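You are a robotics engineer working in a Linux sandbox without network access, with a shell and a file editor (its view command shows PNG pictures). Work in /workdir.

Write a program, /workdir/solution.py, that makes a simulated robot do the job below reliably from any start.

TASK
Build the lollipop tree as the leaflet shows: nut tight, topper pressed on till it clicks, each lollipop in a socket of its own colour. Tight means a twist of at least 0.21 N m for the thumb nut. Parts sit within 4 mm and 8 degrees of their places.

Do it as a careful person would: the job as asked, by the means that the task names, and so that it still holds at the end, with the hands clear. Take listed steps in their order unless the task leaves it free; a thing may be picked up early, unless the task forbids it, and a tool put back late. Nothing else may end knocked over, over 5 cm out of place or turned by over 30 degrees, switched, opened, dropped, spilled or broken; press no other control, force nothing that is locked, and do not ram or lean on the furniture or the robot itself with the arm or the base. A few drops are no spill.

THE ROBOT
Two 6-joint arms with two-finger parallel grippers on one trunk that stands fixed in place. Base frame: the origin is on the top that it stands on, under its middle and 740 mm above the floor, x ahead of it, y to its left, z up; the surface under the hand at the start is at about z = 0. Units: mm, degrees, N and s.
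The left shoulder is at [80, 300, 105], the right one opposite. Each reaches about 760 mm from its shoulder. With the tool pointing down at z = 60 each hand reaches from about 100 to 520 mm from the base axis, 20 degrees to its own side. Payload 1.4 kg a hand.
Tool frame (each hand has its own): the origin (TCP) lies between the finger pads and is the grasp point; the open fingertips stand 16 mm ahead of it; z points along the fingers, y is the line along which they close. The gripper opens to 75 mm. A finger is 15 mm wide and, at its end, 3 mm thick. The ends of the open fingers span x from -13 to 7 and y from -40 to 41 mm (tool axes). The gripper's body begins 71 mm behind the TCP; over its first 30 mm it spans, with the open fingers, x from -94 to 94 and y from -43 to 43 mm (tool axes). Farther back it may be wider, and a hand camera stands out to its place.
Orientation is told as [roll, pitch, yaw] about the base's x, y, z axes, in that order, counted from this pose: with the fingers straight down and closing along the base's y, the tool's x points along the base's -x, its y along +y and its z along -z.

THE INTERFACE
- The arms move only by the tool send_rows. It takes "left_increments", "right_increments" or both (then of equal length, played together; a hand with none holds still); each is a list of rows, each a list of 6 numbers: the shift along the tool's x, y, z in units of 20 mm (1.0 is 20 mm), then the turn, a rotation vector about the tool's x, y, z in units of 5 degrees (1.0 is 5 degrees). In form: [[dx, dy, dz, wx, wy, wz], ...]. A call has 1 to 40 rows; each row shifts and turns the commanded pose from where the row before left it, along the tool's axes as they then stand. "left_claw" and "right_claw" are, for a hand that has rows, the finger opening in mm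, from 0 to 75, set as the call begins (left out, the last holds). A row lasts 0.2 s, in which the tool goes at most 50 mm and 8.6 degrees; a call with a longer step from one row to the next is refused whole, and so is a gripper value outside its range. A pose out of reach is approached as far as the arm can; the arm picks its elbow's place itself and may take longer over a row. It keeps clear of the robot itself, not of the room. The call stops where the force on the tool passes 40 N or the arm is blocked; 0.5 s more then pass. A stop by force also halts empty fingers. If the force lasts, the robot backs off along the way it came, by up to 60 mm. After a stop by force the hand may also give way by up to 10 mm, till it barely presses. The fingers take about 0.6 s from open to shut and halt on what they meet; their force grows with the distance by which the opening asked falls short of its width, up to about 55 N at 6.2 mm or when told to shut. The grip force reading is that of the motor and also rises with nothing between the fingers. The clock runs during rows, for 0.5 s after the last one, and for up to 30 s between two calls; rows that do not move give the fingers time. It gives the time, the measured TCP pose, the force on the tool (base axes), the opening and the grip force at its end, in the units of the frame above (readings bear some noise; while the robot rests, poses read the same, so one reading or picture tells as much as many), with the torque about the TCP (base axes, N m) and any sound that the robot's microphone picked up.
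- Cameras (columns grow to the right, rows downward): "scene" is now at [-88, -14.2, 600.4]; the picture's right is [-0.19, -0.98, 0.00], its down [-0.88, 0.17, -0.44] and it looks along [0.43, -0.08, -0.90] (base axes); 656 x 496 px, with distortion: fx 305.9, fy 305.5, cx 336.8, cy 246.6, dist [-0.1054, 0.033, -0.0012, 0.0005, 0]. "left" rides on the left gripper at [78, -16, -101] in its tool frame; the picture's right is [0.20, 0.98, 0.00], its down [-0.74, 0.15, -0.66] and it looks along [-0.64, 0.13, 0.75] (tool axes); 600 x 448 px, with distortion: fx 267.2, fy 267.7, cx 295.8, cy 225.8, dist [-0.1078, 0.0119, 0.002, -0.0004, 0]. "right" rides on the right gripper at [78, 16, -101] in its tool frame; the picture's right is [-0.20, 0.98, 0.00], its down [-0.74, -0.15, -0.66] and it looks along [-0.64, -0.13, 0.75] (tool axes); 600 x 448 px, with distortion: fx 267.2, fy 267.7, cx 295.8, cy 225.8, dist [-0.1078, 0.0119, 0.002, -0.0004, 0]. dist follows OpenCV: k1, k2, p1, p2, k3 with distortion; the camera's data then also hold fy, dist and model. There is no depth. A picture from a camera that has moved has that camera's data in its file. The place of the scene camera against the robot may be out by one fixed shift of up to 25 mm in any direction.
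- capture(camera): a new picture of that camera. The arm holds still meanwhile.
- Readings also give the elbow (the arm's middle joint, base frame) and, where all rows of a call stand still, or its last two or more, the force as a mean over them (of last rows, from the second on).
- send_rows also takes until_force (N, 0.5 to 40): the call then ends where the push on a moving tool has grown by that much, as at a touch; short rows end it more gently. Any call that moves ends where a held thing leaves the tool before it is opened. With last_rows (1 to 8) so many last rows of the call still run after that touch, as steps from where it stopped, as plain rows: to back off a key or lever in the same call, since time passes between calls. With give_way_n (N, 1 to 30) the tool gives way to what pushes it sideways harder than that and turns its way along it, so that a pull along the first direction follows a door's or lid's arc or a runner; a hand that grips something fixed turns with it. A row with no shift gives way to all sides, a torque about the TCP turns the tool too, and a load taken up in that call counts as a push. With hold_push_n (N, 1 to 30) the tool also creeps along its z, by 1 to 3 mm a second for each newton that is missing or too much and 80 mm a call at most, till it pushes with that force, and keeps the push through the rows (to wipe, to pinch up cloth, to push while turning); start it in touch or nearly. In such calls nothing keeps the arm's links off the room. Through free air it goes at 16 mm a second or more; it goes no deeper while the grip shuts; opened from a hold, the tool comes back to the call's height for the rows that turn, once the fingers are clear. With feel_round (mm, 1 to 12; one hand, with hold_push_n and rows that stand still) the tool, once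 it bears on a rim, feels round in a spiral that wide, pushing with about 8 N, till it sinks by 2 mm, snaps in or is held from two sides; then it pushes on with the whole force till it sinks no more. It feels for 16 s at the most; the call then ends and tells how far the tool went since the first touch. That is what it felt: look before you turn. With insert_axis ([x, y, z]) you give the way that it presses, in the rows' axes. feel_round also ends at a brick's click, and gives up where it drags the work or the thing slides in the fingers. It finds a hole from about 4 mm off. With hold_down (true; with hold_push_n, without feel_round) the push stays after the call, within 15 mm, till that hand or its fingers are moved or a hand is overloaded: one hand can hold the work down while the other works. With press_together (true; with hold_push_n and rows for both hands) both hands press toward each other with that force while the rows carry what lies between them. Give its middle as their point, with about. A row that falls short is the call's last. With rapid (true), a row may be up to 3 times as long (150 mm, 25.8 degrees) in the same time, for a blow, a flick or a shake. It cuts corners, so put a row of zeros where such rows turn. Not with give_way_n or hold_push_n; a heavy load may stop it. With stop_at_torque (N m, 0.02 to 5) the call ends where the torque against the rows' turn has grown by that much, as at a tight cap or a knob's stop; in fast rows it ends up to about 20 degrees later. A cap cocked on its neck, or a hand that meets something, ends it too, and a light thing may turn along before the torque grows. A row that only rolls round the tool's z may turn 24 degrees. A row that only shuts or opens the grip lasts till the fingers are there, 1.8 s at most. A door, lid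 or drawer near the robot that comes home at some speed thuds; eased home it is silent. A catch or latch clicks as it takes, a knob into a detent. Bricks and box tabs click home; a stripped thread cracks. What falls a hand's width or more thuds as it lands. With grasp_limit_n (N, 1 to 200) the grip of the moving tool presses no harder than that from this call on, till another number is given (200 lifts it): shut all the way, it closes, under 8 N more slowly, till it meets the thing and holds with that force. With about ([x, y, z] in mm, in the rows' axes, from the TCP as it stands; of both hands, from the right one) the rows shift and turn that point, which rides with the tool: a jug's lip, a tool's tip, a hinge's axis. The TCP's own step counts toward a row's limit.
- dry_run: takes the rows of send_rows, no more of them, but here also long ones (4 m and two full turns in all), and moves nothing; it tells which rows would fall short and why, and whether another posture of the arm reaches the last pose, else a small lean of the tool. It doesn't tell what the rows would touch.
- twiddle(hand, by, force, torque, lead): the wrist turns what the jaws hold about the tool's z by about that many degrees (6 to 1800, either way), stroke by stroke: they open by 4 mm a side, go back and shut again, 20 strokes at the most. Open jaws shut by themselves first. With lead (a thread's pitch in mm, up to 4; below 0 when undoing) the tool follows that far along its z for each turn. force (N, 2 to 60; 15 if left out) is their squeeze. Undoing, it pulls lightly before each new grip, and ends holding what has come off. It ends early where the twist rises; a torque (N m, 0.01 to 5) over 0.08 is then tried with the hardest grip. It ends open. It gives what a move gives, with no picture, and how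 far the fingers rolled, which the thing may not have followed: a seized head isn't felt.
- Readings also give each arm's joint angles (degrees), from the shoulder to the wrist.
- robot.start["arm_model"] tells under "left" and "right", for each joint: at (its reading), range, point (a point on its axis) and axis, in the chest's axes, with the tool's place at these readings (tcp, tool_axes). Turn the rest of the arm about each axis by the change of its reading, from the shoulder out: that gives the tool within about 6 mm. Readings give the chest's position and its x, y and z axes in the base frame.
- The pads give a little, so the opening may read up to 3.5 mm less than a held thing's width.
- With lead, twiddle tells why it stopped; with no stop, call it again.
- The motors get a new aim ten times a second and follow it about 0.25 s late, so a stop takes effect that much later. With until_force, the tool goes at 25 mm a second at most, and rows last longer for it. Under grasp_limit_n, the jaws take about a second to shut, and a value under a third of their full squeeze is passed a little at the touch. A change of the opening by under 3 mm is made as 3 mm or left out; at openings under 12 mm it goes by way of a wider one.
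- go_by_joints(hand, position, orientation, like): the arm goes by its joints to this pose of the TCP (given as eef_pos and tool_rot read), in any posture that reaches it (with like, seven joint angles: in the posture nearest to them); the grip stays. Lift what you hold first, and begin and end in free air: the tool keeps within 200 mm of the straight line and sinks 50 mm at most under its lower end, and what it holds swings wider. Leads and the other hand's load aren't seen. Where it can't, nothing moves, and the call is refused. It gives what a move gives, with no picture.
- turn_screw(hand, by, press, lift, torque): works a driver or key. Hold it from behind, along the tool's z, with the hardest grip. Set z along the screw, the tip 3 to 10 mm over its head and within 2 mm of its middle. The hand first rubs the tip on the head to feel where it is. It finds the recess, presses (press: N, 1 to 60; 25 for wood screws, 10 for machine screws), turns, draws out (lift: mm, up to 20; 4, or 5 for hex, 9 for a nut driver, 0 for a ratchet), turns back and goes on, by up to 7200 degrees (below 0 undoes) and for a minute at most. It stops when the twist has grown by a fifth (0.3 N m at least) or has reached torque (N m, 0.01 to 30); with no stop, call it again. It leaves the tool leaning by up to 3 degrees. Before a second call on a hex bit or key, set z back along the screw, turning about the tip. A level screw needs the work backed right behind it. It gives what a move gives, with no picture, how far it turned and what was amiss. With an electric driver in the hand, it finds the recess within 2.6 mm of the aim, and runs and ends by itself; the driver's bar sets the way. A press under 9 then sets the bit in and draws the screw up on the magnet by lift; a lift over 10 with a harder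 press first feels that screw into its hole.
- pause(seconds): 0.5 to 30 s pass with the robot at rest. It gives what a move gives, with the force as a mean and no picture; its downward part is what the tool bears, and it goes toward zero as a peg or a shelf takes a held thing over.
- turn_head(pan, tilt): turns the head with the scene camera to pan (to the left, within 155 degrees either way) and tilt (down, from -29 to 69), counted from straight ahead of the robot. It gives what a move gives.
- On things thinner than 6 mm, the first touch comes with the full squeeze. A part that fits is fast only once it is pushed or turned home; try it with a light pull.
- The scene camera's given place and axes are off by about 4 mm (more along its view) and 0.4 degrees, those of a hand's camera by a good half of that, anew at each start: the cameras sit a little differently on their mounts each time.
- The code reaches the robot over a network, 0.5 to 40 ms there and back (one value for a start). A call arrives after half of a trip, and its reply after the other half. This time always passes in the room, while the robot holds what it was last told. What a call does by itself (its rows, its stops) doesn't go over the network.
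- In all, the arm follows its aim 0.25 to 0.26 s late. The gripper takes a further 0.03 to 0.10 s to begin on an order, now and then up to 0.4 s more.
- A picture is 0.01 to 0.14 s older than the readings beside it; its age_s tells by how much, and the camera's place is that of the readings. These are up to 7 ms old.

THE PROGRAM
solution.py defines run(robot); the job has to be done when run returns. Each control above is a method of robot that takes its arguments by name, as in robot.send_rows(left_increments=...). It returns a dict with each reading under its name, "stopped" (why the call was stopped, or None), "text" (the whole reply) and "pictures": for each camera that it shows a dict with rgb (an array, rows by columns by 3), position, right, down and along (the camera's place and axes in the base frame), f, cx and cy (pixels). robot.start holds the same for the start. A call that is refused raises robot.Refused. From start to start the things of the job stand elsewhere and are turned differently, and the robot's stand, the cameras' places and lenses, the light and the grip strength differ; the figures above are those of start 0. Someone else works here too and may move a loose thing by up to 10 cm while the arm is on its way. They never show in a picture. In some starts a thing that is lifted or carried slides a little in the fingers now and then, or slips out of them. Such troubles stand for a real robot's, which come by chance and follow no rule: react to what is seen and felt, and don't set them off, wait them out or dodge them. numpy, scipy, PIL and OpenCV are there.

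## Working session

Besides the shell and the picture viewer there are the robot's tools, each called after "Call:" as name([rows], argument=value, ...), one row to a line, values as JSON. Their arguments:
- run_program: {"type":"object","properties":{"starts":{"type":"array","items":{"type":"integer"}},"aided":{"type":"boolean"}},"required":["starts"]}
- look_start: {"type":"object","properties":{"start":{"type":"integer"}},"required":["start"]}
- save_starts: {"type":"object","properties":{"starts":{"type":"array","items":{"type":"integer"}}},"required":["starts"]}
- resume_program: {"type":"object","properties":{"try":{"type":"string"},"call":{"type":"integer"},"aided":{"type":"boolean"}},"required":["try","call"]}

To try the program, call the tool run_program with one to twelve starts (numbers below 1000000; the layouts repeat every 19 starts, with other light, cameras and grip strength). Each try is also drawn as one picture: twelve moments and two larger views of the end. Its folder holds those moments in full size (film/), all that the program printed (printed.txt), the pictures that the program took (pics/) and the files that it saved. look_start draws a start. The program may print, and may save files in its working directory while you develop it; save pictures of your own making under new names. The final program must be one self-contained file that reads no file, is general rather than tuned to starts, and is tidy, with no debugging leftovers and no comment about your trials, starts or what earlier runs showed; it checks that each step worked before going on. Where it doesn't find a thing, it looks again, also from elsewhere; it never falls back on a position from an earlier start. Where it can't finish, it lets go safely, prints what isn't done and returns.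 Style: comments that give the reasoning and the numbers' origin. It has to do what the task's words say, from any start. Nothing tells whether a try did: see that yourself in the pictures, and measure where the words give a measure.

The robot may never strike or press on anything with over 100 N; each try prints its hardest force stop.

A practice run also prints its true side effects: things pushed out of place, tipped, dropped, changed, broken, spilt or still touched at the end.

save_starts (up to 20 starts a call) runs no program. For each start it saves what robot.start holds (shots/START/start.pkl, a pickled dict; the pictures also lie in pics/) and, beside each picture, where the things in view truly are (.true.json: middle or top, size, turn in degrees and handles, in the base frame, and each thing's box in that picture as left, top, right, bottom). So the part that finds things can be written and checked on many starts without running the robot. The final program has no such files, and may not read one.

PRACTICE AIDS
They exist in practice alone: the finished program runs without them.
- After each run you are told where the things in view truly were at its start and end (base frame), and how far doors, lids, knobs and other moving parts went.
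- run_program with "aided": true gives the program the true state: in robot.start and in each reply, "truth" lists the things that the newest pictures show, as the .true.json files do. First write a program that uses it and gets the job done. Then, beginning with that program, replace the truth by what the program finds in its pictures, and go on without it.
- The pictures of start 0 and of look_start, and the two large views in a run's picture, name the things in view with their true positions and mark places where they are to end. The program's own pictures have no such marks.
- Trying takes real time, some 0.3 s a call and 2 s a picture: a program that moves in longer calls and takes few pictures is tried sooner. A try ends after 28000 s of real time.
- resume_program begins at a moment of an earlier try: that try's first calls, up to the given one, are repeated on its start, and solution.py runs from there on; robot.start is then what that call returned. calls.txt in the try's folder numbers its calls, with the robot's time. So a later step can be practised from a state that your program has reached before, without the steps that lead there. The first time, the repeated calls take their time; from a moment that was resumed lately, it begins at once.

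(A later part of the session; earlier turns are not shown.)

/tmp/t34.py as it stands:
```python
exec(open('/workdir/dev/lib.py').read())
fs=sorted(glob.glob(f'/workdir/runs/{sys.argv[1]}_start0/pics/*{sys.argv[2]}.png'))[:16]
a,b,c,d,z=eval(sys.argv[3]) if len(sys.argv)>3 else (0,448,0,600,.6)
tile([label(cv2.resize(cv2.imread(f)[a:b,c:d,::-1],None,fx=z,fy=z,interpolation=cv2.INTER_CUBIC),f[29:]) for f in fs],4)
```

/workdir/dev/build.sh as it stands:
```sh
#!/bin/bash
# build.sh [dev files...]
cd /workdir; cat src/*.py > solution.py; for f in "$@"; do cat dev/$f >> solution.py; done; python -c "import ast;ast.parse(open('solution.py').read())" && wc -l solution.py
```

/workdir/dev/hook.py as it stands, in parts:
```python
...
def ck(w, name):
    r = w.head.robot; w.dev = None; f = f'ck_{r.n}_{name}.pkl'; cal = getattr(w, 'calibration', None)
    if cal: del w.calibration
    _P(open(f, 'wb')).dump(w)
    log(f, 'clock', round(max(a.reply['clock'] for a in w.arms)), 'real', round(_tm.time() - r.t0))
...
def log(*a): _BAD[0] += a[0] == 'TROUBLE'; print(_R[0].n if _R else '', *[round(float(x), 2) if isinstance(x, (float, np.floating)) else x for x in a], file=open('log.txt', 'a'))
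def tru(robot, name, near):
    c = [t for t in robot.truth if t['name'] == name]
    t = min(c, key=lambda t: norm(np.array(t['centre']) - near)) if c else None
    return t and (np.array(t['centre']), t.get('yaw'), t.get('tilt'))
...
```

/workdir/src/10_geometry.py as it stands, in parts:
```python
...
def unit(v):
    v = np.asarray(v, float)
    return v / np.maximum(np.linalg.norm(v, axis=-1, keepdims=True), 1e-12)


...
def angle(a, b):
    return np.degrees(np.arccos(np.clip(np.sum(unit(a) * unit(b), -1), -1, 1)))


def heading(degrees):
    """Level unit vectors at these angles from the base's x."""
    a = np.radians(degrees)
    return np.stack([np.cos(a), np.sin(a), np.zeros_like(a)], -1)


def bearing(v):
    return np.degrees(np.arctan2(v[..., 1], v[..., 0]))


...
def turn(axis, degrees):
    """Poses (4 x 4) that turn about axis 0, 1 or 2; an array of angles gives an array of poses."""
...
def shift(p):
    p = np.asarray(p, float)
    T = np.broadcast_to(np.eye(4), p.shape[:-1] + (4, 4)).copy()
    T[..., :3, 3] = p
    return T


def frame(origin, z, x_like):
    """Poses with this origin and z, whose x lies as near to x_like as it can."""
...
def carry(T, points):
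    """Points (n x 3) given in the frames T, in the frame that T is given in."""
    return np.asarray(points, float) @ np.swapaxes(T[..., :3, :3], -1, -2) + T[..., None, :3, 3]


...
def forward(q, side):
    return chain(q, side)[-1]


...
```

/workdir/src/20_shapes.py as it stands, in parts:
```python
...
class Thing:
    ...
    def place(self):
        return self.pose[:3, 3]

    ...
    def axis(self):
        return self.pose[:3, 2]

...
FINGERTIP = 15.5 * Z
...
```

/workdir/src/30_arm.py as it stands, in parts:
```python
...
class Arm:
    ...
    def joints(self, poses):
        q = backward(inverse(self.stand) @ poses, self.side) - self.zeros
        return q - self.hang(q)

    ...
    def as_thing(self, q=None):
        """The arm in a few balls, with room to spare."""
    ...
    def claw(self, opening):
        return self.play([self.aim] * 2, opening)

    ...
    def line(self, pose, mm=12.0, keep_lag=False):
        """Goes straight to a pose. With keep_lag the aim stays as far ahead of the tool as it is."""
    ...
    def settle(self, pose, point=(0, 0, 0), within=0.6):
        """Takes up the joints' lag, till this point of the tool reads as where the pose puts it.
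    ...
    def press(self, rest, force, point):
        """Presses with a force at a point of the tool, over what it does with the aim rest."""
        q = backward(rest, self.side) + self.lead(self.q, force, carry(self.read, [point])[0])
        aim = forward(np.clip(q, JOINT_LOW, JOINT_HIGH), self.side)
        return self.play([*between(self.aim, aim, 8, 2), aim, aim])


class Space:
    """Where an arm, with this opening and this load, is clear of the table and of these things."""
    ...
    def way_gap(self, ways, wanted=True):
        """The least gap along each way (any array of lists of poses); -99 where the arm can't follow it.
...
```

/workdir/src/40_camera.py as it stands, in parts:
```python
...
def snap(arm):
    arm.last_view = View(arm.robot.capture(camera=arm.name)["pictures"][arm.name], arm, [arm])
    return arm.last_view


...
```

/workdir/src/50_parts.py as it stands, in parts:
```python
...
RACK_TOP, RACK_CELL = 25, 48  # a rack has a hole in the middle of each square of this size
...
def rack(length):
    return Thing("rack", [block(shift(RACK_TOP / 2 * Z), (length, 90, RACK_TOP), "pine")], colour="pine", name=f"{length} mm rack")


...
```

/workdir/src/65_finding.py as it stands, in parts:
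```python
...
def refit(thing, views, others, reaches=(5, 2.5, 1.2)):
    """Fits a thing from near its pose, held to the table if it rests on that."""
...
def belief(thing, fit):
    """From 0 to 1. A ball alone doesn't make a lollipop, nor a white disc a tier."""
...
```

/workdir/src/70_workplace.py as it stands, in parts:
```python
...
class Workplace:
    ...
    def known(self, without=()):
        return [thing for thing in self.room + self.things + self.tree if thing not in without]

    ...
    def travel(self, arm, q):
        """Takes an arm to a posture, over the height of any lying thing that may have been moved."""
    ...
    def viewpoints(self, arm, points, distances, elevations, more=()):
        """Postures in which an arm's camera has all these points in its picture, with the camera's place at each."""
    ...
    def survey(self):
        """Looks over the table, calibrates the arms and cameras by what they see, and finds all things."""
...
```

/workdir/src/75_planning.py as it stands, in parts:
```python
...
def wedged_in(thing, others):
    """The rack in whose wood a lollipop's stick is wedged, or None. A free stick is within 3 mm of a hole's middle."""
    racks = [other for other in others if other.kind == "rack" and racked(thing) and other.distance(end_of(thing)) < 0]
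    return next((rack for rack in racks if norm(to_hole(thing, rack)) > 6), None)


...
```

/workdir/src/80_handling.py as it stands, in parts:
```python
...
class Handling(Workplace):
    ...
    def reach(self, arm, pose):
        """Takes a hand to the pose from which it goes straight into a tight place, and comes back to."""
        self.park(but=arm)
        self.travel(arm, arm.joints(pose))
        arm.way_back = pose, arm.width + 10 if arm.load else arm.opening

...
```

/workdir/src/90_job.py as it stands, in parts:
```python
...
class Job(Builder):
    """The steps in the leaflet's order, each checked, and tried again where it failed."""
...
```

```bash
cd /workdir; for r in 024 025 026 027 028 029 032 033 034 035; do echo "## $r"; cat runs/${r}_start0/log.txt 2>/dev/null | cut -c1-190 | head -22; done
```

```text
## 024
63 seen yellow lollipop 0.83 [-0.6 -4.2  1.6]
69 shut 25.2 54.6 [-1.7  1.5 -0.2 -0.3 -0.4  0.3] [ 3.2 -1.9 -0.5]
69 hold down 600 72
69  at [  7.3 -65.7  24.9] [-0.1  0.9 -0.5] [ 0.   8.6  5.3 14.8 11.9 -4.8]
77  pressed [-1.6 -0.7  0.2] [ 4.4 -3.4 -4.9  0.6  1.3  4.4]
78  draw 4 -0.03 [-0.9 -0.4 -1.6] [-1.6 -0.7  0.2] [ 0.8 -2.1 -1.1  0.7  0.4  0.5] [344.8 255.8  33.2]
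80  draw 6 1.36 [-0.8 -0.2 -2.9] [-1.6 -0.7  0.2] [-0.4 -2.1 -1.9  0.9  0.3  0.9] [344.8 255.8  33.2]
82  draw 6 4.56 [-2.4  0.6 -3.3] [-1.6 -0.7  0.2] [-3.4 -2.1 -3.2  1.1  0.2  1.5] [344.8 255.8  33.2]
84  draw 8 6.25 [-0.7 -0.5 -4.8] [-1.6 -0.7  0.2] [-4.6 -1.8 -4.5  1.1  0.4  1.9] [344.8 255.8  33.2]
86  draw 8 9.76 [-1.4 -0.7 -7.2] [-1.6 -0.7  0.2] [-8.  -1.3 -5.6  1.  -0.1  2.7] [344.8 255.8  33.2]
88  draw 8 13.36 [-0.4 -1.2 -7.3] [-1.6 -0.7  0.2] [-11.1  -1.   -7.6   0.9  -0.2   3.2] [344.8 255.8  33.2]
90  draw 10 14.54 [-0.7 -0.6 -7.4] [-1.6 -0.7  0.2] [-11.6  -1.2  -8.9   0.9   0.2   3.2] [344.8 255.8  33.2]
92  draw 10 25.81 [-1.8 -1.2 -6.4] [-1.6 -0.7  0.2] [-23.9  -3.  -11.    1.6  -2.    3.2] [344.8 255.8  33.2]
## 025
60 score 18.76 [ 0.6 -0.6 -0.6]
65 1500 391 [  5.9 -13.    0.3] [ 0.2  0.8 -0.6] 11.48 [ 0.   0.5  0.3  1.   0.3 -0.2]
73 None 6.97 [-1.6 -1.3  7.5] [ 1.3 -2.9 -1.6  1.   0.5  0.3]
74 ck_74_held.pkl clock 133 real 35
75 None 25.2
78 3 None 0.72 [ 1.  -0.5 -2.6] 25.2 [-0.5 -0.9  7.1] [346.9 301.   41.1] (array([346., 329.,  51.]), 116.0, 2)
80 6 stopped in row 15 (left hand): the force on the tool passed its limit at 40 N (the readings are from after the stop); the commanded pose is now the measured one 7.56 [ 1.  -1.2 -1.5] 25
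83 6 stopped in row 2 (left hand): the force on the tool passed its limit at 40 N (the readings are from after the stop); the commanded pose is now the measured one 10.47 [ 2.4 -1.2 -1.5] 25
86 8 stopped in row 19 (left hand): the held thing left the tool; the commanded pose is now the measured one 49.02 [-1.1  0.6 -0.5] 0.0 [ 0.7  1.3 -0.4] [353.3 303.1  49.5] (array([343., 358
## 026
60 score 18.21 [ 0.8 -0.4 -0.4]
68 1500 186 [ 19.1 -16.6   0.3] [ 0.   0.8 -0.6] 10.78 [ 0.   0.5  0.3  0.9  0.5 -0.2]
76 None 7.42 [0.8 0.8 7.8] [-0.5 -3.7 -0.4  0.9 -0.3  0.3]
77 ck_77_held.pkl clock 136 real 45
78 None 24.0
81 3 None 0.29 [ 1.1 -0.3 -2.7] 24.0 [0.  0.5 8.6] [358.5 295.   40. ] (array([346., 331.,  52.]), 108.0, 0)
83 7 None 2.38 [ 0.5 -1.  -8.1] 24.0 [-0.4  0.2  7.9] [357.3 296.7  42.5] (array([346., 334.,  55.]), 103.0, 0)
85 7 None 3.28 [  4.2  -0.6 -11.8] 24.0 [-0.6 -0.2 10.6] [354.  297.1  43.9] (array([344., 336.,  56.]), 98.0, 2)
87 7 None 4.19 [ 1.4 -0.7 -7.3] 23.7 [-2.3 -2.2 10.9] [352.3 297.8  44.7] (array([344., 338.,  58.]), 95.0, 2)
89 7 None 5.47 [  1.7   0.4 -11.5] 23.1 [-1.9  1.   9.7] [347.5 298.7  46.2] (array([343., 340.,  60.]), 86.0, 2)
91 7 None 7.76 [ 0.3  0.7 -8.2] 23.1 [-1.9  1.1  9.5] [347.1 298.3  44.9] (array([344., 339.,  61.]), 78.0, 4)
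93 7 None 11.93 [  2.8  -0.8 -10.2] 23.4 [-2.8 -1.   7.9] [344.4 300.   46.1] (array([342., 340.,  64.]), 71.0, 5)
95 7 stopped in row 12 (right hand): the force on 14.53 [ 1.1  0.1 -1.8] 22.2 [1.2 1.2 0. ] [355.1 289.9  23.9] (array([333., 338.,  66.]), 45.0, 3)
96 None
98 7 None 45.01 [ 0.1 -2.  -3.4] 22.5 [-1.6 -1.4  4.8] [356.3 287.   16.9] (array([358., 341.,  93.]), 40.0, 25)
## 027
60 score 18.21 [ 0.8 -0.4 -0.4]
65 1500 0 [-28.9  -6.8   0.2] [ 0.2  0.7 -0.7] 10.72 [ 0.   0.5  0.3  0.9  0.1 -0. ]
## 028
60 score 18.21 [ 0.8 -0.4 -0.4]
68 1500 24 [ -4.1 -29.4   0.3] [-0.1  0.9 -0.5] 10.32 [ 0.   0.5  0.3  0.9  0.3 -0. ]
76 None 8.24 [1.8 1.8 7.4] [ 5.7  1.3 -0.9  0.   1.   0.2]
77 ck_77_held.pkl clock 136 real 53
78 None 24.6
81 3 None 0.9 [0.2 0.2 0. ] 24.6 [-0.3  1.2  5.7] [342.9 286.1  43. ] (array([351., 333.,  52.]), 115.0, 4)
84 6 None 17.12 [-0.2 -1.4 -2.2] 23.4 [0.6 0.8 8.1] [340.1 273.9  30. ] (array([352., 338.,  69.]), 76.0, 9)
87 6 None 37.64 [-1.3  0.5  0.3] 23.7 [0.3 0.4 6.9] [340.8 273.7  30. ] (array([356., 341.,  89.]), 74.0, 15)
## 029
60 score -0.43 6 [ 0.5  0.7 -0.4] [-0.3 -0.4 -0.9] 12.43
63 0.91 [-1.4 -4.7 -1.8]
68 2500 3 [-68.9 -26.1   0.2] [ 0.6 -0.5 -0.6] 3.43 [ 0.   0.1  0.1 -0.1 -1.   0. ]
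76 stopped in row 6 (left hand): the force on the tool passed its limit at 43 N (the readings are from after the stop); the commanded pose is now the measured one 23.32 [-0.2 -0.2  2. ] [12.
78 None 24.6
82 6.04 None 36.5 [-1.6  0.  -3. ] 24.6 [0.6 0.5 3.6] [268.5 312.7  52.9] (array([366., 340.,  89.]), 127.0, 16)
## 032
60 score 18.0 [ 0.1  0.1 -1. ]
67 shut None 0.42 [ 1.6  2.4 10.1] 25.8 24.4 rack 0.51 z at stick 2.27 [302.6 307.5   3.2] 1.11 -8.81 (array([348., 327.,  52.]), 103.0, 1)
69 lift None 3.38 [ 0.9 -0.5 -3. ] 25.8 23.7 rack 1.0 z at stick 3.28 [301.8 310.8   2.8] 0.88 -10.6 (array([347., 328.,  55.]), 102.0, 2)
71 lift None 9.15 [ 0.  -1.6 -7.1] 25.8 24.1 rack 0.99 z at stick 8.44 [303.9 318.8   6.3] 6.18 -10.89 (array([348., 330.,  60.]), 102.0, 6)
74 twist None 10.0 [ 1.7 -0.5  2. ] 25.8 24.5 rack 0.12 z at stick 9.63 [301.2 320.8   6.8] 9.28 -15.08 (array([354., 331.,  63.]), 72.0, 9)
77 twist None 10.82 [ 1.4 -1.  -3.5] 25.8 23.9 rack 0.07 z at stick 10.62 [299.7 323.7   8.2] 10.78 -16.46 (array([353., 331.,  64.]), 72.0, 10)
80 twist None 12.42 [-0.1 -0.2  0.2] 25.5 23.8 rack 1.0 z at stick 12.48 [297.9 327.6   8.8] 6.22 -24.52 (array([351., 326.,  64.]), 78.0, 6)
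82 twist stopped in row 40 (left hand): the held thing left the tool; the commanded pose is now the measured one 15.76 [ 1.4 -0.8  0.7] 22.8 0.0 rack 0.32 z at stick 3.83 [294.3 333.    2. ]
86 twist None 17.57 [ 1.2 -0.3  0.4] 22.8 0.1 rack 0.3 z at stick -2.31 [294.3 333.2  -0.7] 2.06 -15.74 (array([342., 310.,  51.]), 92.0, 6)
89 twist None 19.97 [ 1.  -0.5  1.2] 22.8 0.2 rack 0.3 z at stick -2.61 [294.2 333.6  -0.8] 2.3 -15.65 (array([342., 310.,  51.]), 92.0, 6)
92 twist None 20.75 [0.9 0.8 0.5] 22.8 0.1 rack 0.32 z at stick -3.8 [294.1 333.7  -1.3] 3.07 -15.64 (array([342., 310.,  51.]), 91.0, 6)
95 twist None 22.78 [ 1.1 -0.8  0.5] 22.8 0.0 rack 0.3 z at stick -5.27 [294.  333.3  -1.9] 4.03 -15.64 (array([342., 310.,  51.]), 92.0, 6)
98 twist None 24.14 [0.4 0.8 1. ] 22.8 0.1 rack 0.32 z at stick -4.55 [294.  333.3  -1.5] 3.72 -15.57 (array([345., 309.,  51.]), 92.0, 4)
101 twist None 26.74 [-0.6  0.4 -0.3] 22.8 0.0 rack 0.32 z at stick -3.67 [294.2 333.3  -1.3] 2.93 -15.71 (array([345., 309.,  51.]), 92.0, 4)
104 twist None 28.23 [-0.5 -0.3 -0.2] 22.8 0.1 rack 0.32 z at stick -2.65 [294.3 332.7  -1. ] 2.06 -15.74 (array([345., 309.,  51.]), 92.0, 4)
107 twist None 30.23 [ 1.  -0.5  1.5] 22.8 0.0 rack 0.32 z at stick -2.64 [294.2 333.2  -0.8] 2.29 -15.52 (array([345., 309.,  51.]), 92.0, 4)
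110 twist None 30.81 [-0.4 -0.1 -0.2] 22.8 0.0 rack 0.32 z at stick -0.63 [294.3 333.3  -0. ] 0.87 -15.68 (array([345., 309.,  51.]), 92.0, 4)
113 twist None 33.67 [ 1.  -0.3  0.9] 22.8 0.0 rack 0.32 z at stick -0.4 [294.3 333.4   0.1] 0.7 -15.7 (array([345., 309.,  51.]), 92.0, 4)
115 up None 40.1 [-0.3 -0.2 -0.1] 22.8 0.0 rack 0.32 z at stick 1.18 [294.4 331.8   0.9] 0.4 -15.96 (array([345., 309.,  51.]), 92.0, 4)
## 033
60 score 18.0 [-0.   0.4 -0.9] [-1.  0.  0.] [1.  0.1 0. ]
70 shut None [1.6 0.7 0.2] [1.5 0.1 6.3] 25.2 rack 0.98 [312.8 297.9   1.1] 0.24 5.28 stick 0.81 [34.4 27.3] [  0.1   0.2 -57. ] (array([350., 326.,  52.]), 108.0, 1)
72 rock 14 stopped in row 11 (left hand): the force on the to [29.3  2.7 -1.8] [-0.6 -0.6  0. ] 25.5 rack 0.46 [312.1 304.   -2.7] 7.37 7.41 stick 0.75 [52.7 15.8] [ -8.5   7.3 -55.9] (array
74 rock -14 stopped in row 5 (left hand): the force on the too [21.2  4.  -2.3] [-1.6  0.1  1.2] 25.5 rack 0.6 [313.4 310.   -4.4] 6.12 6.37 stick 0.78 [41.6 14.7] [ -8.4   6.4 -56. ] (array
76 rock 14 stopped in row 3 (left hand): the force on the too [19.1  3.9 -1.8] [-1.6  2.9  1.4] 25.5 rack 0.68 [312.4 313.4  -8.6] 2.2 6.77 stick 0.73 [42.  13.2] [ -6.5   3.  -56.6] (array(
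78 rock -14 stopped in row 2 (left hand): the force on the too [21.7  4.6 -2.1] [ 2.8  1.2 -0.6] 25.5 rack 0.71 [313.5 314.8 -11.6] 0.3 6.61 stick 0.69 [44.3 11.6] [ -6.1   0.1 -56.7] (array
80 rock 14 stopped in row 11 (left hand): the force on the to [13.1  4.3 -2. ] [-0.3 -1.6  0.1] 25.5 rack 0.73 [313.  316.2 -11.4] 0.26 7.6 stick 0.66 [44.3 11.2] [ -0.2   0.  -57. ] (array(
82 rock -14 stopped in row 8 (left hand): the force on the too [24.   2.8 -2.5] [-0.3 -0.3 -0.1] 25.5 rack 0.69 [314.9 314.8 -12. ] 0.48 6.08 stick 0.72 [45.4 12.5] [ -5.8   1.6 -56.7] (arra
84 rock 14 stopped in row 3 (left hand): the force on the too [21.8  4.  -2.3] [-3.2  0.8  0.1] 25.5 rack 0.71 [314.2 317.6 -12.7] 0.2 5.73 stick 0.69 [44.9 10.9] [ -4.9   1.  -56.8] (array(
86 rock -14 stopped in row 10 (left hand): the force on the to [15.3  2.6 -2.2] [0.2 0.6 0. ] 25.2 rack 0.73 [311.6 315.8 -11.8] 0.64 5.19 stick 0.64 [44.6 11.5] [ -2.    0.9 -57. ] (array([
88 mid None [15.6  1.5 -1.4] [1.1 0.4 0.8] 25.5 rack 0.71 [311.6 314.4 -12.1] 0.91 5.64 stick 0.69 [44.7 11.2] [ -2.1   1.3 -56.9] (array([362., 329.,  53.]), 108.0, 2)
90 up None [15.   1.   6.2] [ 0.6  0.5 -1. ] 25.2 rack 0.74 [314.8 317.2  -6.3] 3.3 5.67 stick 0.72 [42.4 13.1] [ -3.1   0.2 -56.9] (array([362., 330.,  59.]), 108.0, 3)
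92 up None [15.   0.6 23.6] [-2.2  0.5 -8.9] 25.5 rack 0.43 [314.7 319.7  -6.9] 5.77 7.16 stick 0.6 [46.1 15.7] [  0.4   0.7 -57. ] (array([363., 332.,  75.]), 109.0, 8)
## 034
60 grasp 18.0 [-0.2 -1.  -0.2] 0.7 171
60 grasp 18.0 [-0.5 -0.9 -0.2] 0.7 150
60 grasp 18.0 [-0.8 -0.6 -0.2] 0.7 157
60 grasp 18.0 [-0.9 -0.3 -0.2] 0.73 175
60 grasp 18.0 [-1.  -0.  -0.2] 0.74 202
60 grasp 18.0 [-0.9  0.3 -0.2] 0.75 244
60 grasp 18.0 [-0.8  0.6 -0.2] 0.78 299
60 grasp 18.0 [-0.5  0.8 -0.2] 0.78 308
60 plan [35.3 26.7 83.1] [19.2 21.1 25. ] 0.85 [ 0.3  0.8 -0.4] [ 0.9 -0.4 -0.1] [-0.8  0.6 -0.2]
76 stopped in row 18 (right hand): the arm was blocked (hand on something outside); the commanded pose is now the measured one [ 0.1  0.8 -0.7] [ 0.  -8.2 -4.9  0.9  0.3 -1. ]
80 shut None [0. 0. 0.] [-2.3  0.2  0.2] [ 0.9 -1.4 -1.7] 25.5 other [0.3 0.  0.2] [327.1 305.1  43.9] (array([348., 330.,  53.]), 113.0, 2)
83 twist None [-1.1  0.6  2.8] [-1.9 -0.5 -6.4] [-0.3 -0.1 -1.2] 25.5 other [-0.3  0.3  0.6] [327.8 305.8  46.1] (array([354., 323.,  53.]), 97.0, 15)
86 twist None [ 0.1 -0.1  7.1] [ 2.8 -1.9 -3.5] [ 2.3  1.  -1.1] 25.5 other [ 0.2  0.1 -0.8] [326.5 306.7  45.8] (array([361., 320.,  55.]), 99.0, 13)
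89 twist stopped in row 6 (left hand): the held thing left the tool;  [-1.2 -1.7 15.9] [-2.4  0.  -1.1] [-0.3 -0.6 -0.5] 0.0 other [0.9 0.2 0.5] [326.7 306.5  45.8] (array([371., 322.,  52.]
90 stopped in row 18 (right hand): the arm was blocked (hand on something outside); the commanded pose is now the measured one
## 035
60 grasp 18.0 [-0.2 -1.  -0.2] 0.62 53
60 grasp 18.0 [-0.5 -0.9 -0.2] 0.53 39
60 grasp 18.0 [-0.8 -0.6 -0.2] 0.53 40
60 grasp 18.0 [-0.9 -0.3 -0.2] 0.55 47
60 grasp 18.0 [-1.  -0.  -0.2] 0.67 72
60 grasp 18.0 [-0.9  0.3 -0.2] 0.65 119
60 grasp 18.0 [-0.8  0.6 -0.2] 0.69 163
60 grasp 18.0 [-0.5  0.8 -0.2] 0.62 173
60 plan [35.3 26.7 83.1] [ 8.3  9.5 25. ] 0.75 [ 0.6  0.5 -0.7] [-0.6  0.8  0. ] [-0.8  0.6 -0.2]
76 stopped in row 16 (right hand): the arm was blocked (hand on something outside); the commanded pose is now the measured one [ 0.5  1.  -0.3] [ 0.   4.6 -1.7 -1.2 -0.1  0.6]
80 shut None [0. 0. 0.] [-0.6 -1.1  0.1] [ 5.   0.8 -1.4] 24.9 other [-0.1  0.4  0.8] [315.2 299.2  42.5] (array([350., 328.,  52.]), 114.0, 1)
83 twist None [-1.2  2.7  1.9] [-1.9 -2.  -6.4] [ 3.1  0.3 -1.7] 25.2 other [-0.7 -0.7  2.1] [313.9 302.3  45.7] (array([356., 324.,  55.]), 128.0, 18)
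86 twist None [-3.2  1.9  5.9] [1.6 0.2 2. ] [1.6 2.6 0.1] 24.9 other [-0.5  0.7  0.3] [309.9 302.   43.7] (array([361., 325.,  58.]), 148.0, 20)
89 twist None [-2.5  0.1 13. ] [-3.  -1.1 -4.8] [ 1.1  3.  -1.6] 24.0 other [0.7 0.2 0.7] [309.  302.1  43.4] (array([370., 328.,  66.]), 161.0, 37)
92 twist None [-0.1  1.2 25.1] [ 1.1 -0.7  1. ] [ 0.3  0.3 -0.1] 23.7 other [ 0.4  0.  -0.1] [308.6 302.3  43.3] (array([368., 331.,  71.]), 151.0, 30)
```

```bash
cd /workdir; for r in 036 037 038 039 040 041 042 043 044 045 046 047 048; do echo "## $r"; cat runs/${r}_start0/log.txt 2>/dev/null | grep -v grasp | sed 's/stopped in row/STOP/; s/the force on the tool passed its/force/; s/array//g; s/  */ /g' | cut -c1-170 | head -14; done
```

```text
## 036
60 F 6.78 11.5
60 plan [35.3 26.7 83.1] [ 6.1 10.3 25. ] 0.73 [ 0.2 0.7 -0.7] [-0.9 0.3 0.1] [-1. -0. -0.2]
76 None [-0.3 -0.2 6.6] [-0.6 -4.5 -0.4 0.8 -0.2 -0.2]
80 shut None [0. 0. 0.] [0.7 1.9 3.5] [-4.9 0.3 2.9] 24.3 other [ 0.3 -1. 7.2] [313.9 294. 40.4] (([347., 329., 52.]), 110.0, 1)
83 twist STOP 23 (left hand): the force on the tool passed [4. 1.5 1.3] [-0.8 -2.3 -7. ] [ 4.1 -2.2 -0.2] 24.0 other [ 0. 0.3 -0.5] [315.2 298.4 49.1] (([347., 331., 54.]
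84 STOP 10 (left hand): force limit at 40 N (the readings are from after the stop); the commanded pose is now the measured one
87 twist None [-1.4 1.7 3.9] [1.5 0.8 0.9] [-2.4 2.5 1.7] 24.0 other [ 0.9 -0.8 0.9] [320.5 294.6 47. ] (([340., 330., 60.]), 100.0, 2)
90 twist None [-2.6 2.2 10.6] [ 0.2 -0.4 -1.2] [0.3 0.1 0.4] 23.7 other [ 0.5 -0.8 -0.2] [320.3 294.3 46.5] (([339., 331., 67.]), 102.0, 3)
93 twist None [-2. 1.1 20. ] [ 0.6 -0.1 0.5] [0.3 0.1 0. ] 23.7 other [-0.3 -0.6 0.3] [320.2 294.1 46. ] (([340., 330., 76.]), 102.0, 3)
96 twist None [-2.6 1.2 31. ] [ 0.4 -0.1 0.1] [0.3 0. 0.2] 23.7 other [-0.6 0.3 -0.9] [320.1 294. 45.8] (([339., 330., 87.]), 102.0, 3)
## 037
60 rack [310.4 299.5 0.2] 5.49
60 hold [35.3 26.7] [-20.3 -7.6] 0.48 7.56 [-0. 0.8 -0.6]
66 twister 25.0
76 twist [342.6 332.6 5.9] [ 0.2 1.3 27.8] [1. 6.4 2.1] 25.2 [0.4 2.9 7.5] [295.9 275.5 43.1] (([348., 331., 51.]), 113.0, 2)
78 twist [345.1 332.1 7.4] [ -0.8 -2.9 -20. ] [ 2.4 3. -2.7] 24.9 [ 0.3 -3.8 11.4] [295.7 276.5 45. ] (([345., 324., 52.]), 125.0, 20)
80 twist [343.3 331.3 6.9] [-0.6 -0.9 -0.3] [-2.2 -1.9 -1. ] 25.2 [0.5 1. 7.3] [297.2 276.5 43.3] (([344., 325., 51.]), 101.0, 16)
82 twist [331.1 332.8 9.7] [-0.9 2.5 1.3] [-4.1 1.5 -0.7] 23.7 [ 2.6 -1.7 9.7] [311. 272.8 44.9] (([323., 329., 57.]), 100.0, 44)
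84 stopped STOP 6 (left hand): the held thing left the tool; the commanded pose i
95 twist [334.8 326.4 8.5] [0.7 2.8 1.7] [-2. 0.5 -1.5] 24.9 [ 3.2 -0.8 8. ] [309.8 271.6 41.6] (([319., 332., 45.]), 101.0, 41)
97 stopped STOP 6 (left hand): the held thing left the tool; the commanded pose i
105 twist [334.8 322.4 4.5] [-0.6 0.2 -0.6] [ 0.1 -0.5 -0.5] 24.3 [ 3.5 -1.1 7.5] [308.9 271.3 41.5] (([320., 331., 44.]), 100.0, 46)
107 stopped STOP 5 (right hand): force limit at 40 N (t
118 twist [336. 312. -1.] [-0.4 2.1 0.9] [-2.7 1. -1.2] 24.9 [ 0.6 -0.6 7.9] [298.7 274.4 43. ] (([319., 329., 45.]), 97.0, 42)
120 stopped STOP 22 (left hand): the held thing left the tool; the commanded pose 
## 038
60 rack [310.4 299.5 0.2] 5.49
60 hold [35.3 26.7] [-20.3 -7.6] 0.48 7.56 [-0. 0.8 -0.6]
67 twister [-99. -99. -99. 23.4 -99. 5.2 -99. 25. -99. 6.7]
77 twist [340.3 329.4 5.3] [-1.5 0.2 0.1] [-0.3 -0.1 -1.8] 24.6 [-0.1 -1.5 8.1] [292.9 274. 43. ] (([347., 324., 51.]), 110.0, 0)
79 twist [341. 328.4 13.7] [ -0.6 0.2 -13.6] [-4.7 -0.4 0. ] 25.2 [0. 1.3 8.8] [297. 273.3 42.4] (([346., 329., 56.]), 109.0, 6)
81 stopped STOP 31 (left hand): force limit at 40 N (t
92 twist [346.2 332.9 13.4] [-1.2 0.4 0.5] [-0.1 0. 0.1] 25.2 [-1.3 -0.5 7.7] [296.4 273.6 41.8] (([353., 326., 51.]), 122.0, 6)
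94 twist [345.7 332.4 22.9] [-0.7 0.3 -1.2] [-0.3 -0.5 0.3] 25.2 [-2.1 -1.1 7.5] [296.5 273.7 41.8] (([352., 326., 61.]), 123.0, 6)
96 twist [345.1 333.8 33.8] [-1. 0.6 -0.3] [ 0.2 -0.3 0.5] 25.2 [-0.9 -0.7 7.5] [296.8 274. 41.6] (([352., 328., 72.]), 123.0, 6)
101 rack [302.5 299.1 0.2] -4.85
101 held 0.28 [-0.3 0.2 -0.6] [12. 66.1 5.1] 25.2
## 039
60 [-99. -99. -99. 23.4 -99. 25. -99. 25. -99. 25. ]
## 040
60 gaps [-99. -99. -99. 23.4 -99. 25. -99. 25. -99. 25. ]
63 look 0.57 [310.1 300.2 -0. ] 5.53 0.52 [-13.9 2.7] [ -1.5 1.3 -57. ] (([348., 326., 51.]), 108.0, 0)
70 twist STOP 23 (left hand): force limit [ 6.5 1.6 -5.1] [ 0.2 1.7 -0.5] [-1.5 1.4 -1.3] 24.0 (([360., 329., 52.]), 150.0, 1)
74 look 0.07 [320.8 305.7 0. ] -0.38 0.06 [19.9 2.7] [ -1.6 1.3 -57. ] (([356., 327., 51.]), 149.0, 1)
81 twist None [-8.8 3.5 -6. ] [-1.3 1. 0.4] [-1.3 -2.1 0.2] 23.4 (([339., 336., 55.]), 146.0, 2)
83 twist None [-13.2 3.2 -5.2] [-0.1 0.7 -0.3] [-0.4 4.5 -2.6] 23.1 (([334., 338., 60.]), 146.0, 6)
85 twist None [-20.3 3.6 -4.5] [-1.4 1.5 2.4] [-2.6 -1.9 -1.1] 22.5 (([326., 341., 65.]), 148.0, 10)
87 twist None [-25.7 2.7 -4.6] [-0.6 -0.3 -0.1] [ 0.8 -2.8 0.7] 21.9 (([320., 342., 67.]), 147.0, 12)
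91 look 0.06 [324.7 303.8 0. ] -4.26 0.0 [14.1 5.6] [ -1.6 1.3 -57. ] (([314., 359., 52.]), 137.0, 2)
96 twist None [-6.3 -0.2 -7. ] [-0.8 0.3 0.6] [ 0. 0.1 -0.1] 0.0 (([315., 359., 51.]), 137.0, 1)
98 twist None [-13.5 -0.2 -7.9] [ 0.3 -0.3 -1.1] [-0.1 0. 0.4] 0.0 (([315., 360., 51.]), 138.0, 1)
100 twist None [-18.9 1.1 -7.9] [-1.3 1. 0.2] [-0.3 -0.4 0.1] 0.0 (([314., 359., 51.]), 133.0, 2)
104 look 0.08 [329.1 303.7 -0. ] -8.48 0.0 [7.5 6. ] [ -1.6 1.3 -57. ] (([314., 359., 51.]), 137.0, 2)
111 twist None [-7.6 0.4 -5.6] [-1. 0.8 -0.6] [0.3 0. 0.1] 0.0 (([314., 359., 51.]), 138.0, 1)
## 041
60 rack [310.4 299.5 0.2] 5.49
60 hold [35.3 26.7] [-20.3 -7.6] 0.48 7.56 [-0. 0.8 -0.6]
67 twister [-99. -99. -99. 23.4 -99. 5.2 -99. 25. -99. 6.7]
70 look 0.53 [308.8 294.6 0. ] 0.01 [ 15. -10.6 0. ] [342.8 328.1 82.6] [ -1. 1.2 -57. ] (([347., 325., 51.]), 111.0, 0)
79 twist None [6.6 0.3 2.3] [-0.7 2.3 -3.4] [-1.7 1.7 -2.1] 24.9 [0.2 0.8 7. ] [294.5 273.9 43.3] (([354., 328., 51.]), 121.0, 1)
81 twist None [13.7 -4.4 2.4] [1.9 1.4 0.3] [-2. 5.1 -0.9] 24.9 [0.3 0.1 6.8] [294.1 273.8 43.2] (([361., 325., 51.]), 121.0, 1)
83 twist None [18.5 -8.1 3.1] [ 1.5 0.7 -3.2] [ 2.1 2.9 -2.5] 24.9 [-0.4 1.6 7.8] [293.9 273.6 43.2] (([366., 324., 51.]), 121.0, 1)
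87 look 0.56 [306. 294. -0.] 6.78 [-10.5 -8.8 0. ] [360.8 329.5 80.4] [ 0.5 2.9 -56.9] (([365., 330., 51.]), 133.0, 2)
96 twist None [-2.5 -0.9 3.6] [ 0.6 -1.8 10.7] [-0.2 1.1 -0.3] 24.9 [ 0.4 -0.3 7.6] [294.2 273.7 43.4] (([365., 332., 52.]), 124.0, 3)
98 twist None [-8.8 -5.3 5.3] [ 0.9 -1.6 6.1] [-1.7 5.3 0.7] 24.9 [ 0.2 -0.1 7. ] [294.5 273.4 43.1] (([358., 332., 51.]), 124.0, 3)
100 twist STOP 29 (left hand): the held thing left the tool; the comma [-12.1 -14.3 2.4] [0.1 0.2 0.7] [0. 0.2 0.1] 0.0 [ 0. 0.3 -0.3] [293.9 278. 52.4] (([346., 337., 51
104 look 0.08 [310.3 299.7 -0. ] 15.47 [ 6.1 14.9 -0. ] [342.8 316.5 80.2] [ 1.3 4.4 -56.8] (([346., 337., 51.]), 132.0, 1)
## 042
60 rack [310.4 299.5 0.2] 5.49
60 hold [35.3 26.7] [-20.3 -7.6] 0.48 7.56 [-0. 0.8 -0.6]
64 twister [-99. -99. -99. -99. -99. -99. -99. -99. -99. -99. -99. -19.6 -99. -99. ]
## 043
60 rack [310.4 299.5 0.2] 5.49
60 hold [35.3 26.7] [-20.3 -7.6] 0.48 7.56 [-0. 0.8 -0.6]
67 twister [-99. -99. -99. -99. -99. -99. -99. -99. -99. -99. -99. -99. -99. -99. -99. -99. -99. 12.4 -18.3 -99. -99. 25. -14.9 -99. -99. 25. -19.3 -99. -99. 25. -14.8 -9
76 twist None [347.5 327.3 6.2] [ 0.5 0.8 -0.5] [-0.6 -0.3 -0.2] 24.6 [-0.3 1.3 6.8] [292. 274.2 43.1] (([354., 323., 50.]), 112.0, 15)
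78 twist None [349.7 332.3 11.1] [-1.2 1. -4.2] [ 0.2 -0.1 -4.5] 24.6 [ 0.6 -0.3 7.8] [298.6 270.7 43.7] (([352., 332., 58.]), 106.0, 26)
80 twist STOP 7 (left hand): the held thing left the tool; the comman [347. 330.2 20. ] [-0.1 -1.1 0.2] [ 0.3 -0.1 -0.2] 0.0 [-0.1 -0.3 -0.1] [301. 273.2 49.4] (([362., 3
95 rack [323.3 299.3 0.1] -9.16 []
## 044
60 rack [310.4 299.5 0.2] 5.49
60 hold [35.3 26.7] [-20.3 -7.6] 0.48 7.56 [-0. 0.8 -0.6]
66 twister [-99. 11.1 -99. 24.7 -99. 11.1 -99. 25. -99. 12. ]
73 twist None [347.7 327.3 5.5] [ 1.2 -0.4 2.6] [-1.2 7.5 2.5] 24.6 [-0.8 1.3 6.9] [294.1 274.9 43.1] (([352., 327., 52.]), 112.0, 0)
75 twist None [346.5 327.2 10.5] [0.9 2.8 3.1] [-1.6 3.2 -1. ] 25.2 [-1.1 2.6 9. ] [297. 273.9 41.6] (([350., 328., 52.]), 105.0, 2)
77 twist None [346.5 327.3 19.8] [ 1.7 -0.7 -8.2] [-6.2 6.9 -1.5] 25.8 [-0.8 -2.4 8.4] [298.2 273.7 41.5] (([351., 331., 52.]), 108.0, 0)
79 twist STOP 24 (left hand): the held thing left the tool; the comma [348. 326.5 29. ] [ 2.4 -0.3 0.7] [0.3 0.5 0.5] 0.0 [ 1.7 0.9 -0.7] [302.2 277.7 50.1] (([343., 341.
94 rack [299.7 312.1 -0. ] 9.12 [(([338.1, 347.5, 81.4]), ([ 8.9, 0.8, -0. ]))]
## 045
60 rack [310.4 299.5 0.2] 5.49
## 046
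60 rack [310.4 299.5 0.2] 5.49
60 hold [35.3 26.7] [-18.9 -12.3] 0.46 7.29 [ 0.4 0.6 -0.6]
65 twister [-99. 11.1 -99. 25. -99. 25. -99. 25. -99. 25. ] [13.3 -0.3 0. ]
74 twist None [-0.2 -0.3 -0.1] [-0.3 0. 1.3] [ 0.4 0.1 -1.7] 24.6 [0. 0. 6.9] [290.8 275.5 38.5] (([348., 326., 51.]), 110.0, 0)
76 twist None [6.1 2.9 3. ] [3.4 4.2 0.8] [-4.2 5.6 -2. ] 24.9 [ 0.6 -0.4 8.2] [289.1 276.4 38.8] (([356., 332., 51.]), 123.0, 2)
78 twist STOP 28 (left hand): force limit [10.4 4.7 3.9] [-0.7 0.3 0.9] [ 0.8 -2.8 0.3] 24.6 [-0.4 -0.7 0. ] [293.5 278.1 47.2] (([357., 334., 52.]), 138.0, 1)
93 rack [319.6 301.5 -0.2] 4.51 [(([352.2, 336.7, 83.6]), ([15. , -7.3, -0. ]))]
## 047
60 rack [310.4 299.5 0.2] 5.49
60 hold [35.3 26.7] [-18.9 -12.3] 0.46 7.29 [ 0.4 0.6 -0.6]
66 twister [-99. 11.1 -99. 25. -99. 25. -99. 25. -99. 25. ] [13.3 -0.3 0. ]
76 twist [3.1 0.5 1.6] [1.1 2. 0.3] [-0.2 2.3 -1.3] 24.9 [ 1.3 -1.5 6.8] [281.3 281.1 38.8] (([351., 328., 52.]), 119.0, 1)
78 twist [25.3 -2.6 3.2] [ 1.1 0.4 -0.3] [ 1.7 -1.9 -3. ] 25.2 [1.8 1. 5.6] [275. 286.1 38.5] (([372., 324., 51.]), 100.0, 3)
80 twist [24. -4.1 3.2] [ 2.3 -1.3 7. ] [0.9 4.2 0. ] 25.2 [1.6 2.5 5.4] [272.6 287.9 38.2] (([371., 321., 51.]), 96.0, 3)
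82 twist [27.3 -1.3 4.3] [ 1.2 -1.7 -0.3] [-1.6 -2.3 -0.7] 25.2 [ 0.3 -0.7 7.3] [275. 286.3 38.6] (([374., 325., 51.]), 65.0, 3)
84 twist [37.6 7.3 6.6] [2.7 3.2 0.1] [-2.2 -5. 1.8] 24.9 [-12.4 -12.5 19.8] [270.3 283.7 39.9] (([372., 333., 54.]), 40.0, 30)
85 stop
87 twist [ 9.6 8.1 -7.4] [-2.8 -0.5 0.2] [ 3. -2.8 0. ] 24.3 [-0.2 -0.6 0.3] [276.5 271.8 20.1] (([350., 315., 39.]), 118.0, 49)
89 twist [16.5 2.6 -3.5] [ 1.2 0.2 -1.9] [-0.1 1. -0.5] 24.3 [-1.6 -0.9 7.6] [273. 269.7 14.5] (([356., 306., 43.]), 126.0, 56)
91 twist [17.9 2.7 -4.4] [ 0. 2.6 -0.7] [-2.5 -1.9 -0.6] 24.3 [ 0.7 -0.4 5.2] [272.6 270.1 14.7] (([359., 301., 41.]), 128.0, 58)
93 twist [17.4 3.5 -3.9] [ 1.4 1.1 -2. ] [-3.6 0.5 -0.2] 24.0 [1. 0.5 6.1] [272.5 270.1 14.7] (([359., 300., 40.]), 128.0, 59)
94 stop
## 048
60 rack [310.4 299.5 0.2] 5.49
60 hold [35.3 26.7] [-18.9 -12.3] 0.46 7.29 [ 0.4 0.6 -0.6]
67 twister [-99. 11.1 -99. 25. -99. 25. -99. 25. -99. 25. ] [13.3 -0.3 0. ]
71 ball 0.54 [ 0.9 -2.6 -1.3] (([347., 326., 51.]), 116.0, 0)
79 twist None [9.5 1.8 2.2] [ 1.9 -2.5 9.2] [2.6 0.3 0.7] 24.9 [0.9 3. 5.7] [286.1 276.3 38.7] (([358., 334., 51.]), 123.0, 1)
81 twist None [10.1 2.5 3. ] [-1.3 -0.2 -7.1] [-0.1 -2. 1. ] 24.9 [0.1 1.2 6.1] [285.8 276.2 38.8] (([358., 336., 51.]), 123.0, 2)
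86 ball 0.65 [15.5 11. -0.5] (([362., 340., 51.]), 126.0, 1)
91 twist None [13. 4.7 2.2] [-0.8 -1.3 8.4] [ 4.2 -3.8 1.5] 24.9 [1.6 2.1 4.8] [285.4 276.9 38.8] (([361., 337., 51.]), 123.0, 1)
93 twist STOP 29 (left hand): force limit [13.3 5.3 3.8] [-0.8 1.3 0. ] [ 0.7 0.5 -0.3] 24.6 [ 0.3 0.7 -0.3] [288.9 279.7 46.7] (([358., 339., 52.]), 134.0, 1)
98 ball 0.58 [11.4 9.7 -0.6] (([358., 338., 51.]), 137.0, 0)
106 twist None [17.1 1.1 2.8] [ 4.6 0.3 -4.2] [-2.9 7.5 1.9] 24.6 [0. 0.1 6. ] [281.5 262. 14.4] (([369., 326., 54.]), 152.0, 6)
108 twist None [ 6.3 2.6 -4.7] [ 0.5 0.3 -1.5] [ 2. -1.7 2.8] 23.7 [-0.6 -0.2 6.2] [280.3 262.9 14.4] (([371., 323., 54.]), 169.0, 38)
113 ball 0.63 [ 9.1 -3.3 -0.6] (([356., 323., 51.]), -170.0, 1)
120 twist None [ 8.5 -0.3 -6.4] [ 1.9 0.1 -0.4] [1.1 3.5 0.6] 23.4 [-1.3 -2.7 6.6] [280.3 263. 14.4] (([364., 334., 56.]), -146.0, 16)
```

```bash
cd /workdir; cat > dev/e16.py <<'EOF'
def experiment(robot, w):
    if w is None:
        w = Job(robot); w.survey(); ck(w, 'survey')
    w.play = 12; w.searched = None; w.failed = []
    for a in w.arms: a.width = 0; a.aim = a.read
    thing = [t for t in w.things if wedged_in(t, w.things)][0]; rack = wedged_in(thing, w.things); self = w
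    arm = w.arms[0]; D, P = 30, 12
    leans = np.arange(-12, 34, 4.0)
    def ways_for(thing):
        entry = thing.place + thing.axis * (RACK_TOP - thing.place[2]) / thing.axis[2]
        u = heading(bearing(rack.place - entry) + np.array([0, 20, -20, 40, -40]))
        return frame(entry + D * u, -Z, u)[:, None] @ turn(1, -leans) @ shift(-FINGERTIP)
    ways = ways_for(thing)
    gaps = Space(arm, self.known([thing, rack]), 45).way_gap(np.concatenate([shift(70 * Z) @ ways[:, :1], ways], 1))
    log('gaps', gaps, ways[0, 0, :3, 2], ways[0, -1, :3, 2], ways[0, 0, :3, 0])
    k = (gaps >= min(gaps.max(), 15)).argmax()
    arm.claw(45); w.reach(arm, shift(75 * Z) @ ways[k, 0]); v = snap(arm)
    f = refit(thing, [v], w.known([thing]), (8, 4, 1.5)); log('seen', belief(thing, f), f.pose[:3, 3] - thing.place); thing.pose = f.pose
    way = ways_for(thing)[k]
    o = arm.partner
    arm.line(shift(10 * Z) @ way[0]); arm.settle(shift(3 * Z) @ way[0], FINGERTIP); snap(arm)
    q, eyes = w.viewpoints(o, [thing.place - 40 * Z], (170, 300), (8, 40), [arm.as_thing(arm.joints(way[-1]))])
    sc = np.abs(unit(eyes - thing.place) @ way[0][:3, 1]); log('watch', len(q), sc.max() if len(q) else 0)
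    if len(q): w.travel(o, q[sc.argmax()]); snap(o)
    def rep(s, stopped):
        snap(arm); snap(o)
        log(s, stopped and stopped[:60], (carry(arm.pose, [FINGERTIP]) - carry(way[0], [FINGERTIP]))[0], round(angle(arm.pose[:3, 2], way[0][:3, 2]), 1), arm.force, arm.torque * 10, arm.opening, arm.reply['left_grip_force'], tru(robot, thing.name, thing.place))
    rep('down', arm.press(forward(arm.joints(way[0]), arm.side), -P * Z, FINGERTIP))
    rep('shut', arm.claw(0))
    for pose in way[1:]:
        rep('lever', arm.press(forward(arm.joints(pose), arm.side), -P * Z, FINGERTIP))
    for h in (3, 12, 25):
        rep('lift', arm.line(shift(h * Z) @ way[-1], 4))
EOF
echo 023_start0/ck_60_survey.pkl > dev/resume.txt; dev/build.sh hook.py e16.py
```

```text
2855 solution.py
```

Call:
resume_program(try="023_start0", call=60, aided=true)

```text
start 0: the program ran to its end; ended at 149 s after 56 calls; force stops 9, the hardest at 40 N; side effects: lt pop is still touched; picture: runs/051_start0/film.png
truly, at the start (base frame, mm): short sleeve middle [485.0, 202.0, 11.0], turned -13.0 degrees; long sleeve middle [312.0, 422.0, 23.0], turned -7.0 degrees; large tier middle [325.0, 115.0, 15.0], turned -89.0 degrees; small tier middle [324.0, -253.0, 15.0], turned 13.0 degrees; red lollipop middle [141.0, -32.0, 9.0], turned 76.0 degrees; yellow lollipop middle [273.0, -493.0, 9.0], turned 78.0 degrees; red lollipop middle [259.0, -555.0, 9.0], turned 91.0 degrees; yellow lollipop middle [348.0, 326.0, 51.0], turned 108.0 degrees; red lollipop middle [180.0, -387.0, 9.0], turned 151.0 degrees; yellow lollipop middle [453.0, -32.0, 9.0], turned -5.0 degrees; red lollipop middle [167.0, 216.0, 9.0], turned -56.0 degrees; yellow lollipop middle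 [495.0, 290.0, 9.0], turned 19.0 degrees; green lollipop middle [130.0, -134.0, 9.0], turned -158.0 degrees; purple lollipop middle [82.0, 62.0, 9.0], turned 15.0 degrees; orange lollipop middle [112.0, -498.0, 9.0], turned -120.0 degrees; green lollipop middle [424.0, 395.0, 9.0], turned -146.0 degrees
truly, at the end (base frame, mm): short sleeve middle [485.0, 202.0, 11.0], turned -13.0 degrees; long sleeve middle [312.0, 422.0, 23.0], turned -7.0 degrees; large tier middle [325.0, 115.0, 15.0], turned -89.0 degrees; small tier middle [324.0, -253.0, 15.0], turned 13.0 degrees; red lollipop middle [141.0, -32.0, 9.0], turned 76.0 degrees; yellow lollipop middle [273.0, -493.0, 9.0], turned 78.0 degrees; red lollipop middle [259.0, -555.0, 9.0], turned 91.0 degrees; yellow lollipop middle [321.0, 302.0, 73.0], turned 120.0 degrees; red lollipop middle [180.0, -387.0, 9.0], turned 151.0 degrees; red lollipop middle [167.0, 216.0, 9.0], turned -56.0 degrees; yellow lollipop middle [495.0, 290.0, 9.0], turned 19.0 degrees; green lollipop middle [130.0, -134.0, 9.0], turned -158.0 degrees; purple lollipop middle [82.0, 62.0, 9.0], turned 15.0 degrees; orange lollipop middle [112.0, -498.0, 9.0], turned -120.0 degrees; green lollipop middle [424.0, 395.0, 9.0], turned -146.0 degrees; orange lollipop middle [405.0, -561.0, 9.0], turned 41.0 degrees
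```

```bash
cd /workdir; cat > /tmp/wl.sh <<'EOF'
cat /workdir/runs/$1_start*/log.txt | sed 's/stopped in row/STOP/; s/ (left hand): the force on the tool pass[a-z ]*/F/; s/array//g; s/  */ /g' | cut -c1-200
EOF
bash /tmp/wl.sh 051; python /tmp/t34.py 051 right "(0,448,0,600,.66)"
```

```text
60 gaps [20.6 25. 15.3 25. 14.1] [-0.2 -0.1 -1. ] [ 0.4 0.4 -0.8] [-0.7 -0.7 0.2]
63 seen 0.72 [ 0.9 1.7 -0.7]
66 watch 9 0.96
71 down None [ 1.3 2.1 -0.1] 0.5 [-0.9 -0.3 12. ] [0.7 0.2 0.3] 45.0 0.0 (([347., 326., 51.]), 110.0, 0)
74 shut None [ 5. 8.4 -0.2] 2.7 [-1.2 -0.8 14. ] [ 5.4 -6.8 -1.1] 19.8 55.3 (([349., 330., 52.]), 101.0, 1)
77 lever STOP 1F[ 1.8 10.9 2.4] 3.2 [0.4 1.8 3.1] [ 0.9 3.3 -1.4] 19.8 55.5 (([348., 333., 53.]), 106.0, 2)
80 lever STOP 6F[ 2.2 15.5 3.7] 9.6 [0.1 5.2 5.1] [-7.4 -1.5 1.6] 19.5 54.7 (([345., 331., 56.]), 121.0, 5)
83 lever STOP 4F[-9.2 8.8 4.3] 11.1 [-0.3 -1.7 -4.7] [1.9 3.2 2. ] 19.2 55.2 (([333., 323., 58.]), 122.0, 5)
86 lever STOP 5F[-11.7 11.1 4.3] 15.6 [-0.5 -2.9 -3.6] [ 4.3 2.2 -2.6] 18.9 55.4 (([327., 323., 61.]), 123.0, 3)
89 lever STOP 5F[-8.6 12. 3.1] 21.4 [ 0.1 0.3 -2.1] [ 1.6 0.2 -1.2] 18.6 54.6 (([327., 320., 61.]), 122.0, 4)
92 lever STOP 4F[-7.2 8.6 3.4] 22.9 [ 0.1 -3.7 -8.9] [8.2 1.8 1. ] 18.6 54.4 (([328., 317., 62.]), 121.0, 7)
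95 lever STOP 6F[-3.2 3.4 3.1] 28.3 [-0.3 0.1 -0.6] [ 1.3 0.5 -1.9] 18.6 54.3 (([329., 310., 62.]), 120.0, 13)
98 lever STOP 6F[ 3.2 -1.5 4.4] 32.0 [ 0.2 0.7 -1.5] [-0.6 3.3 0.8] 18.6 54.1 (([333., 304., 63.]), 119.0, 18)
101 lever None [-7.7 -5.2 1.5] 33.7 [-2.4 5.2 21. ] [-18.5 -0.5 -0.6] 18.9 54.7 (([324., 301., 60.]), 121.0, 21)
104 lever STOP 1F[-8. -7.2 4.1] 33.1 [ 0.9 -0.3 0. ] [ 0.5 6.6 -1.1] 18.9 54.8 (([323., 300., 63.]), 121.0, 22)
107 lever None [-6.7 -9.3 0.8] 40.4 [-4.2 0.9 20.2] [-10.9 -0.4 -1.1] 18.9 54.7 (([323., 294., 61.]), 120.0, 29)
110 lift None [ 1.6 -8.1 7.1] 43.0 [-3.5 0.3 8.1] [-6.1 -1.5 -0.9] 18.9 54.5 (([329., 294., 65.]), 119.0, 31)
113 lift None [ 1. -1.7 10.6] 44.2 [-0.1 1. -1.1] [-0.2 1.3 -0.5] 18.9 55.1 (([329., 299., 68.]), 120.0, 32)
116 lift None [-7.3 1.3 16.5] 43.1 [ 0.5 0.3 -4.6] [ 1.3 -0.4 2.6] 18.9 55.3 (([321., 302., 73.]), 120.0, 30)
```

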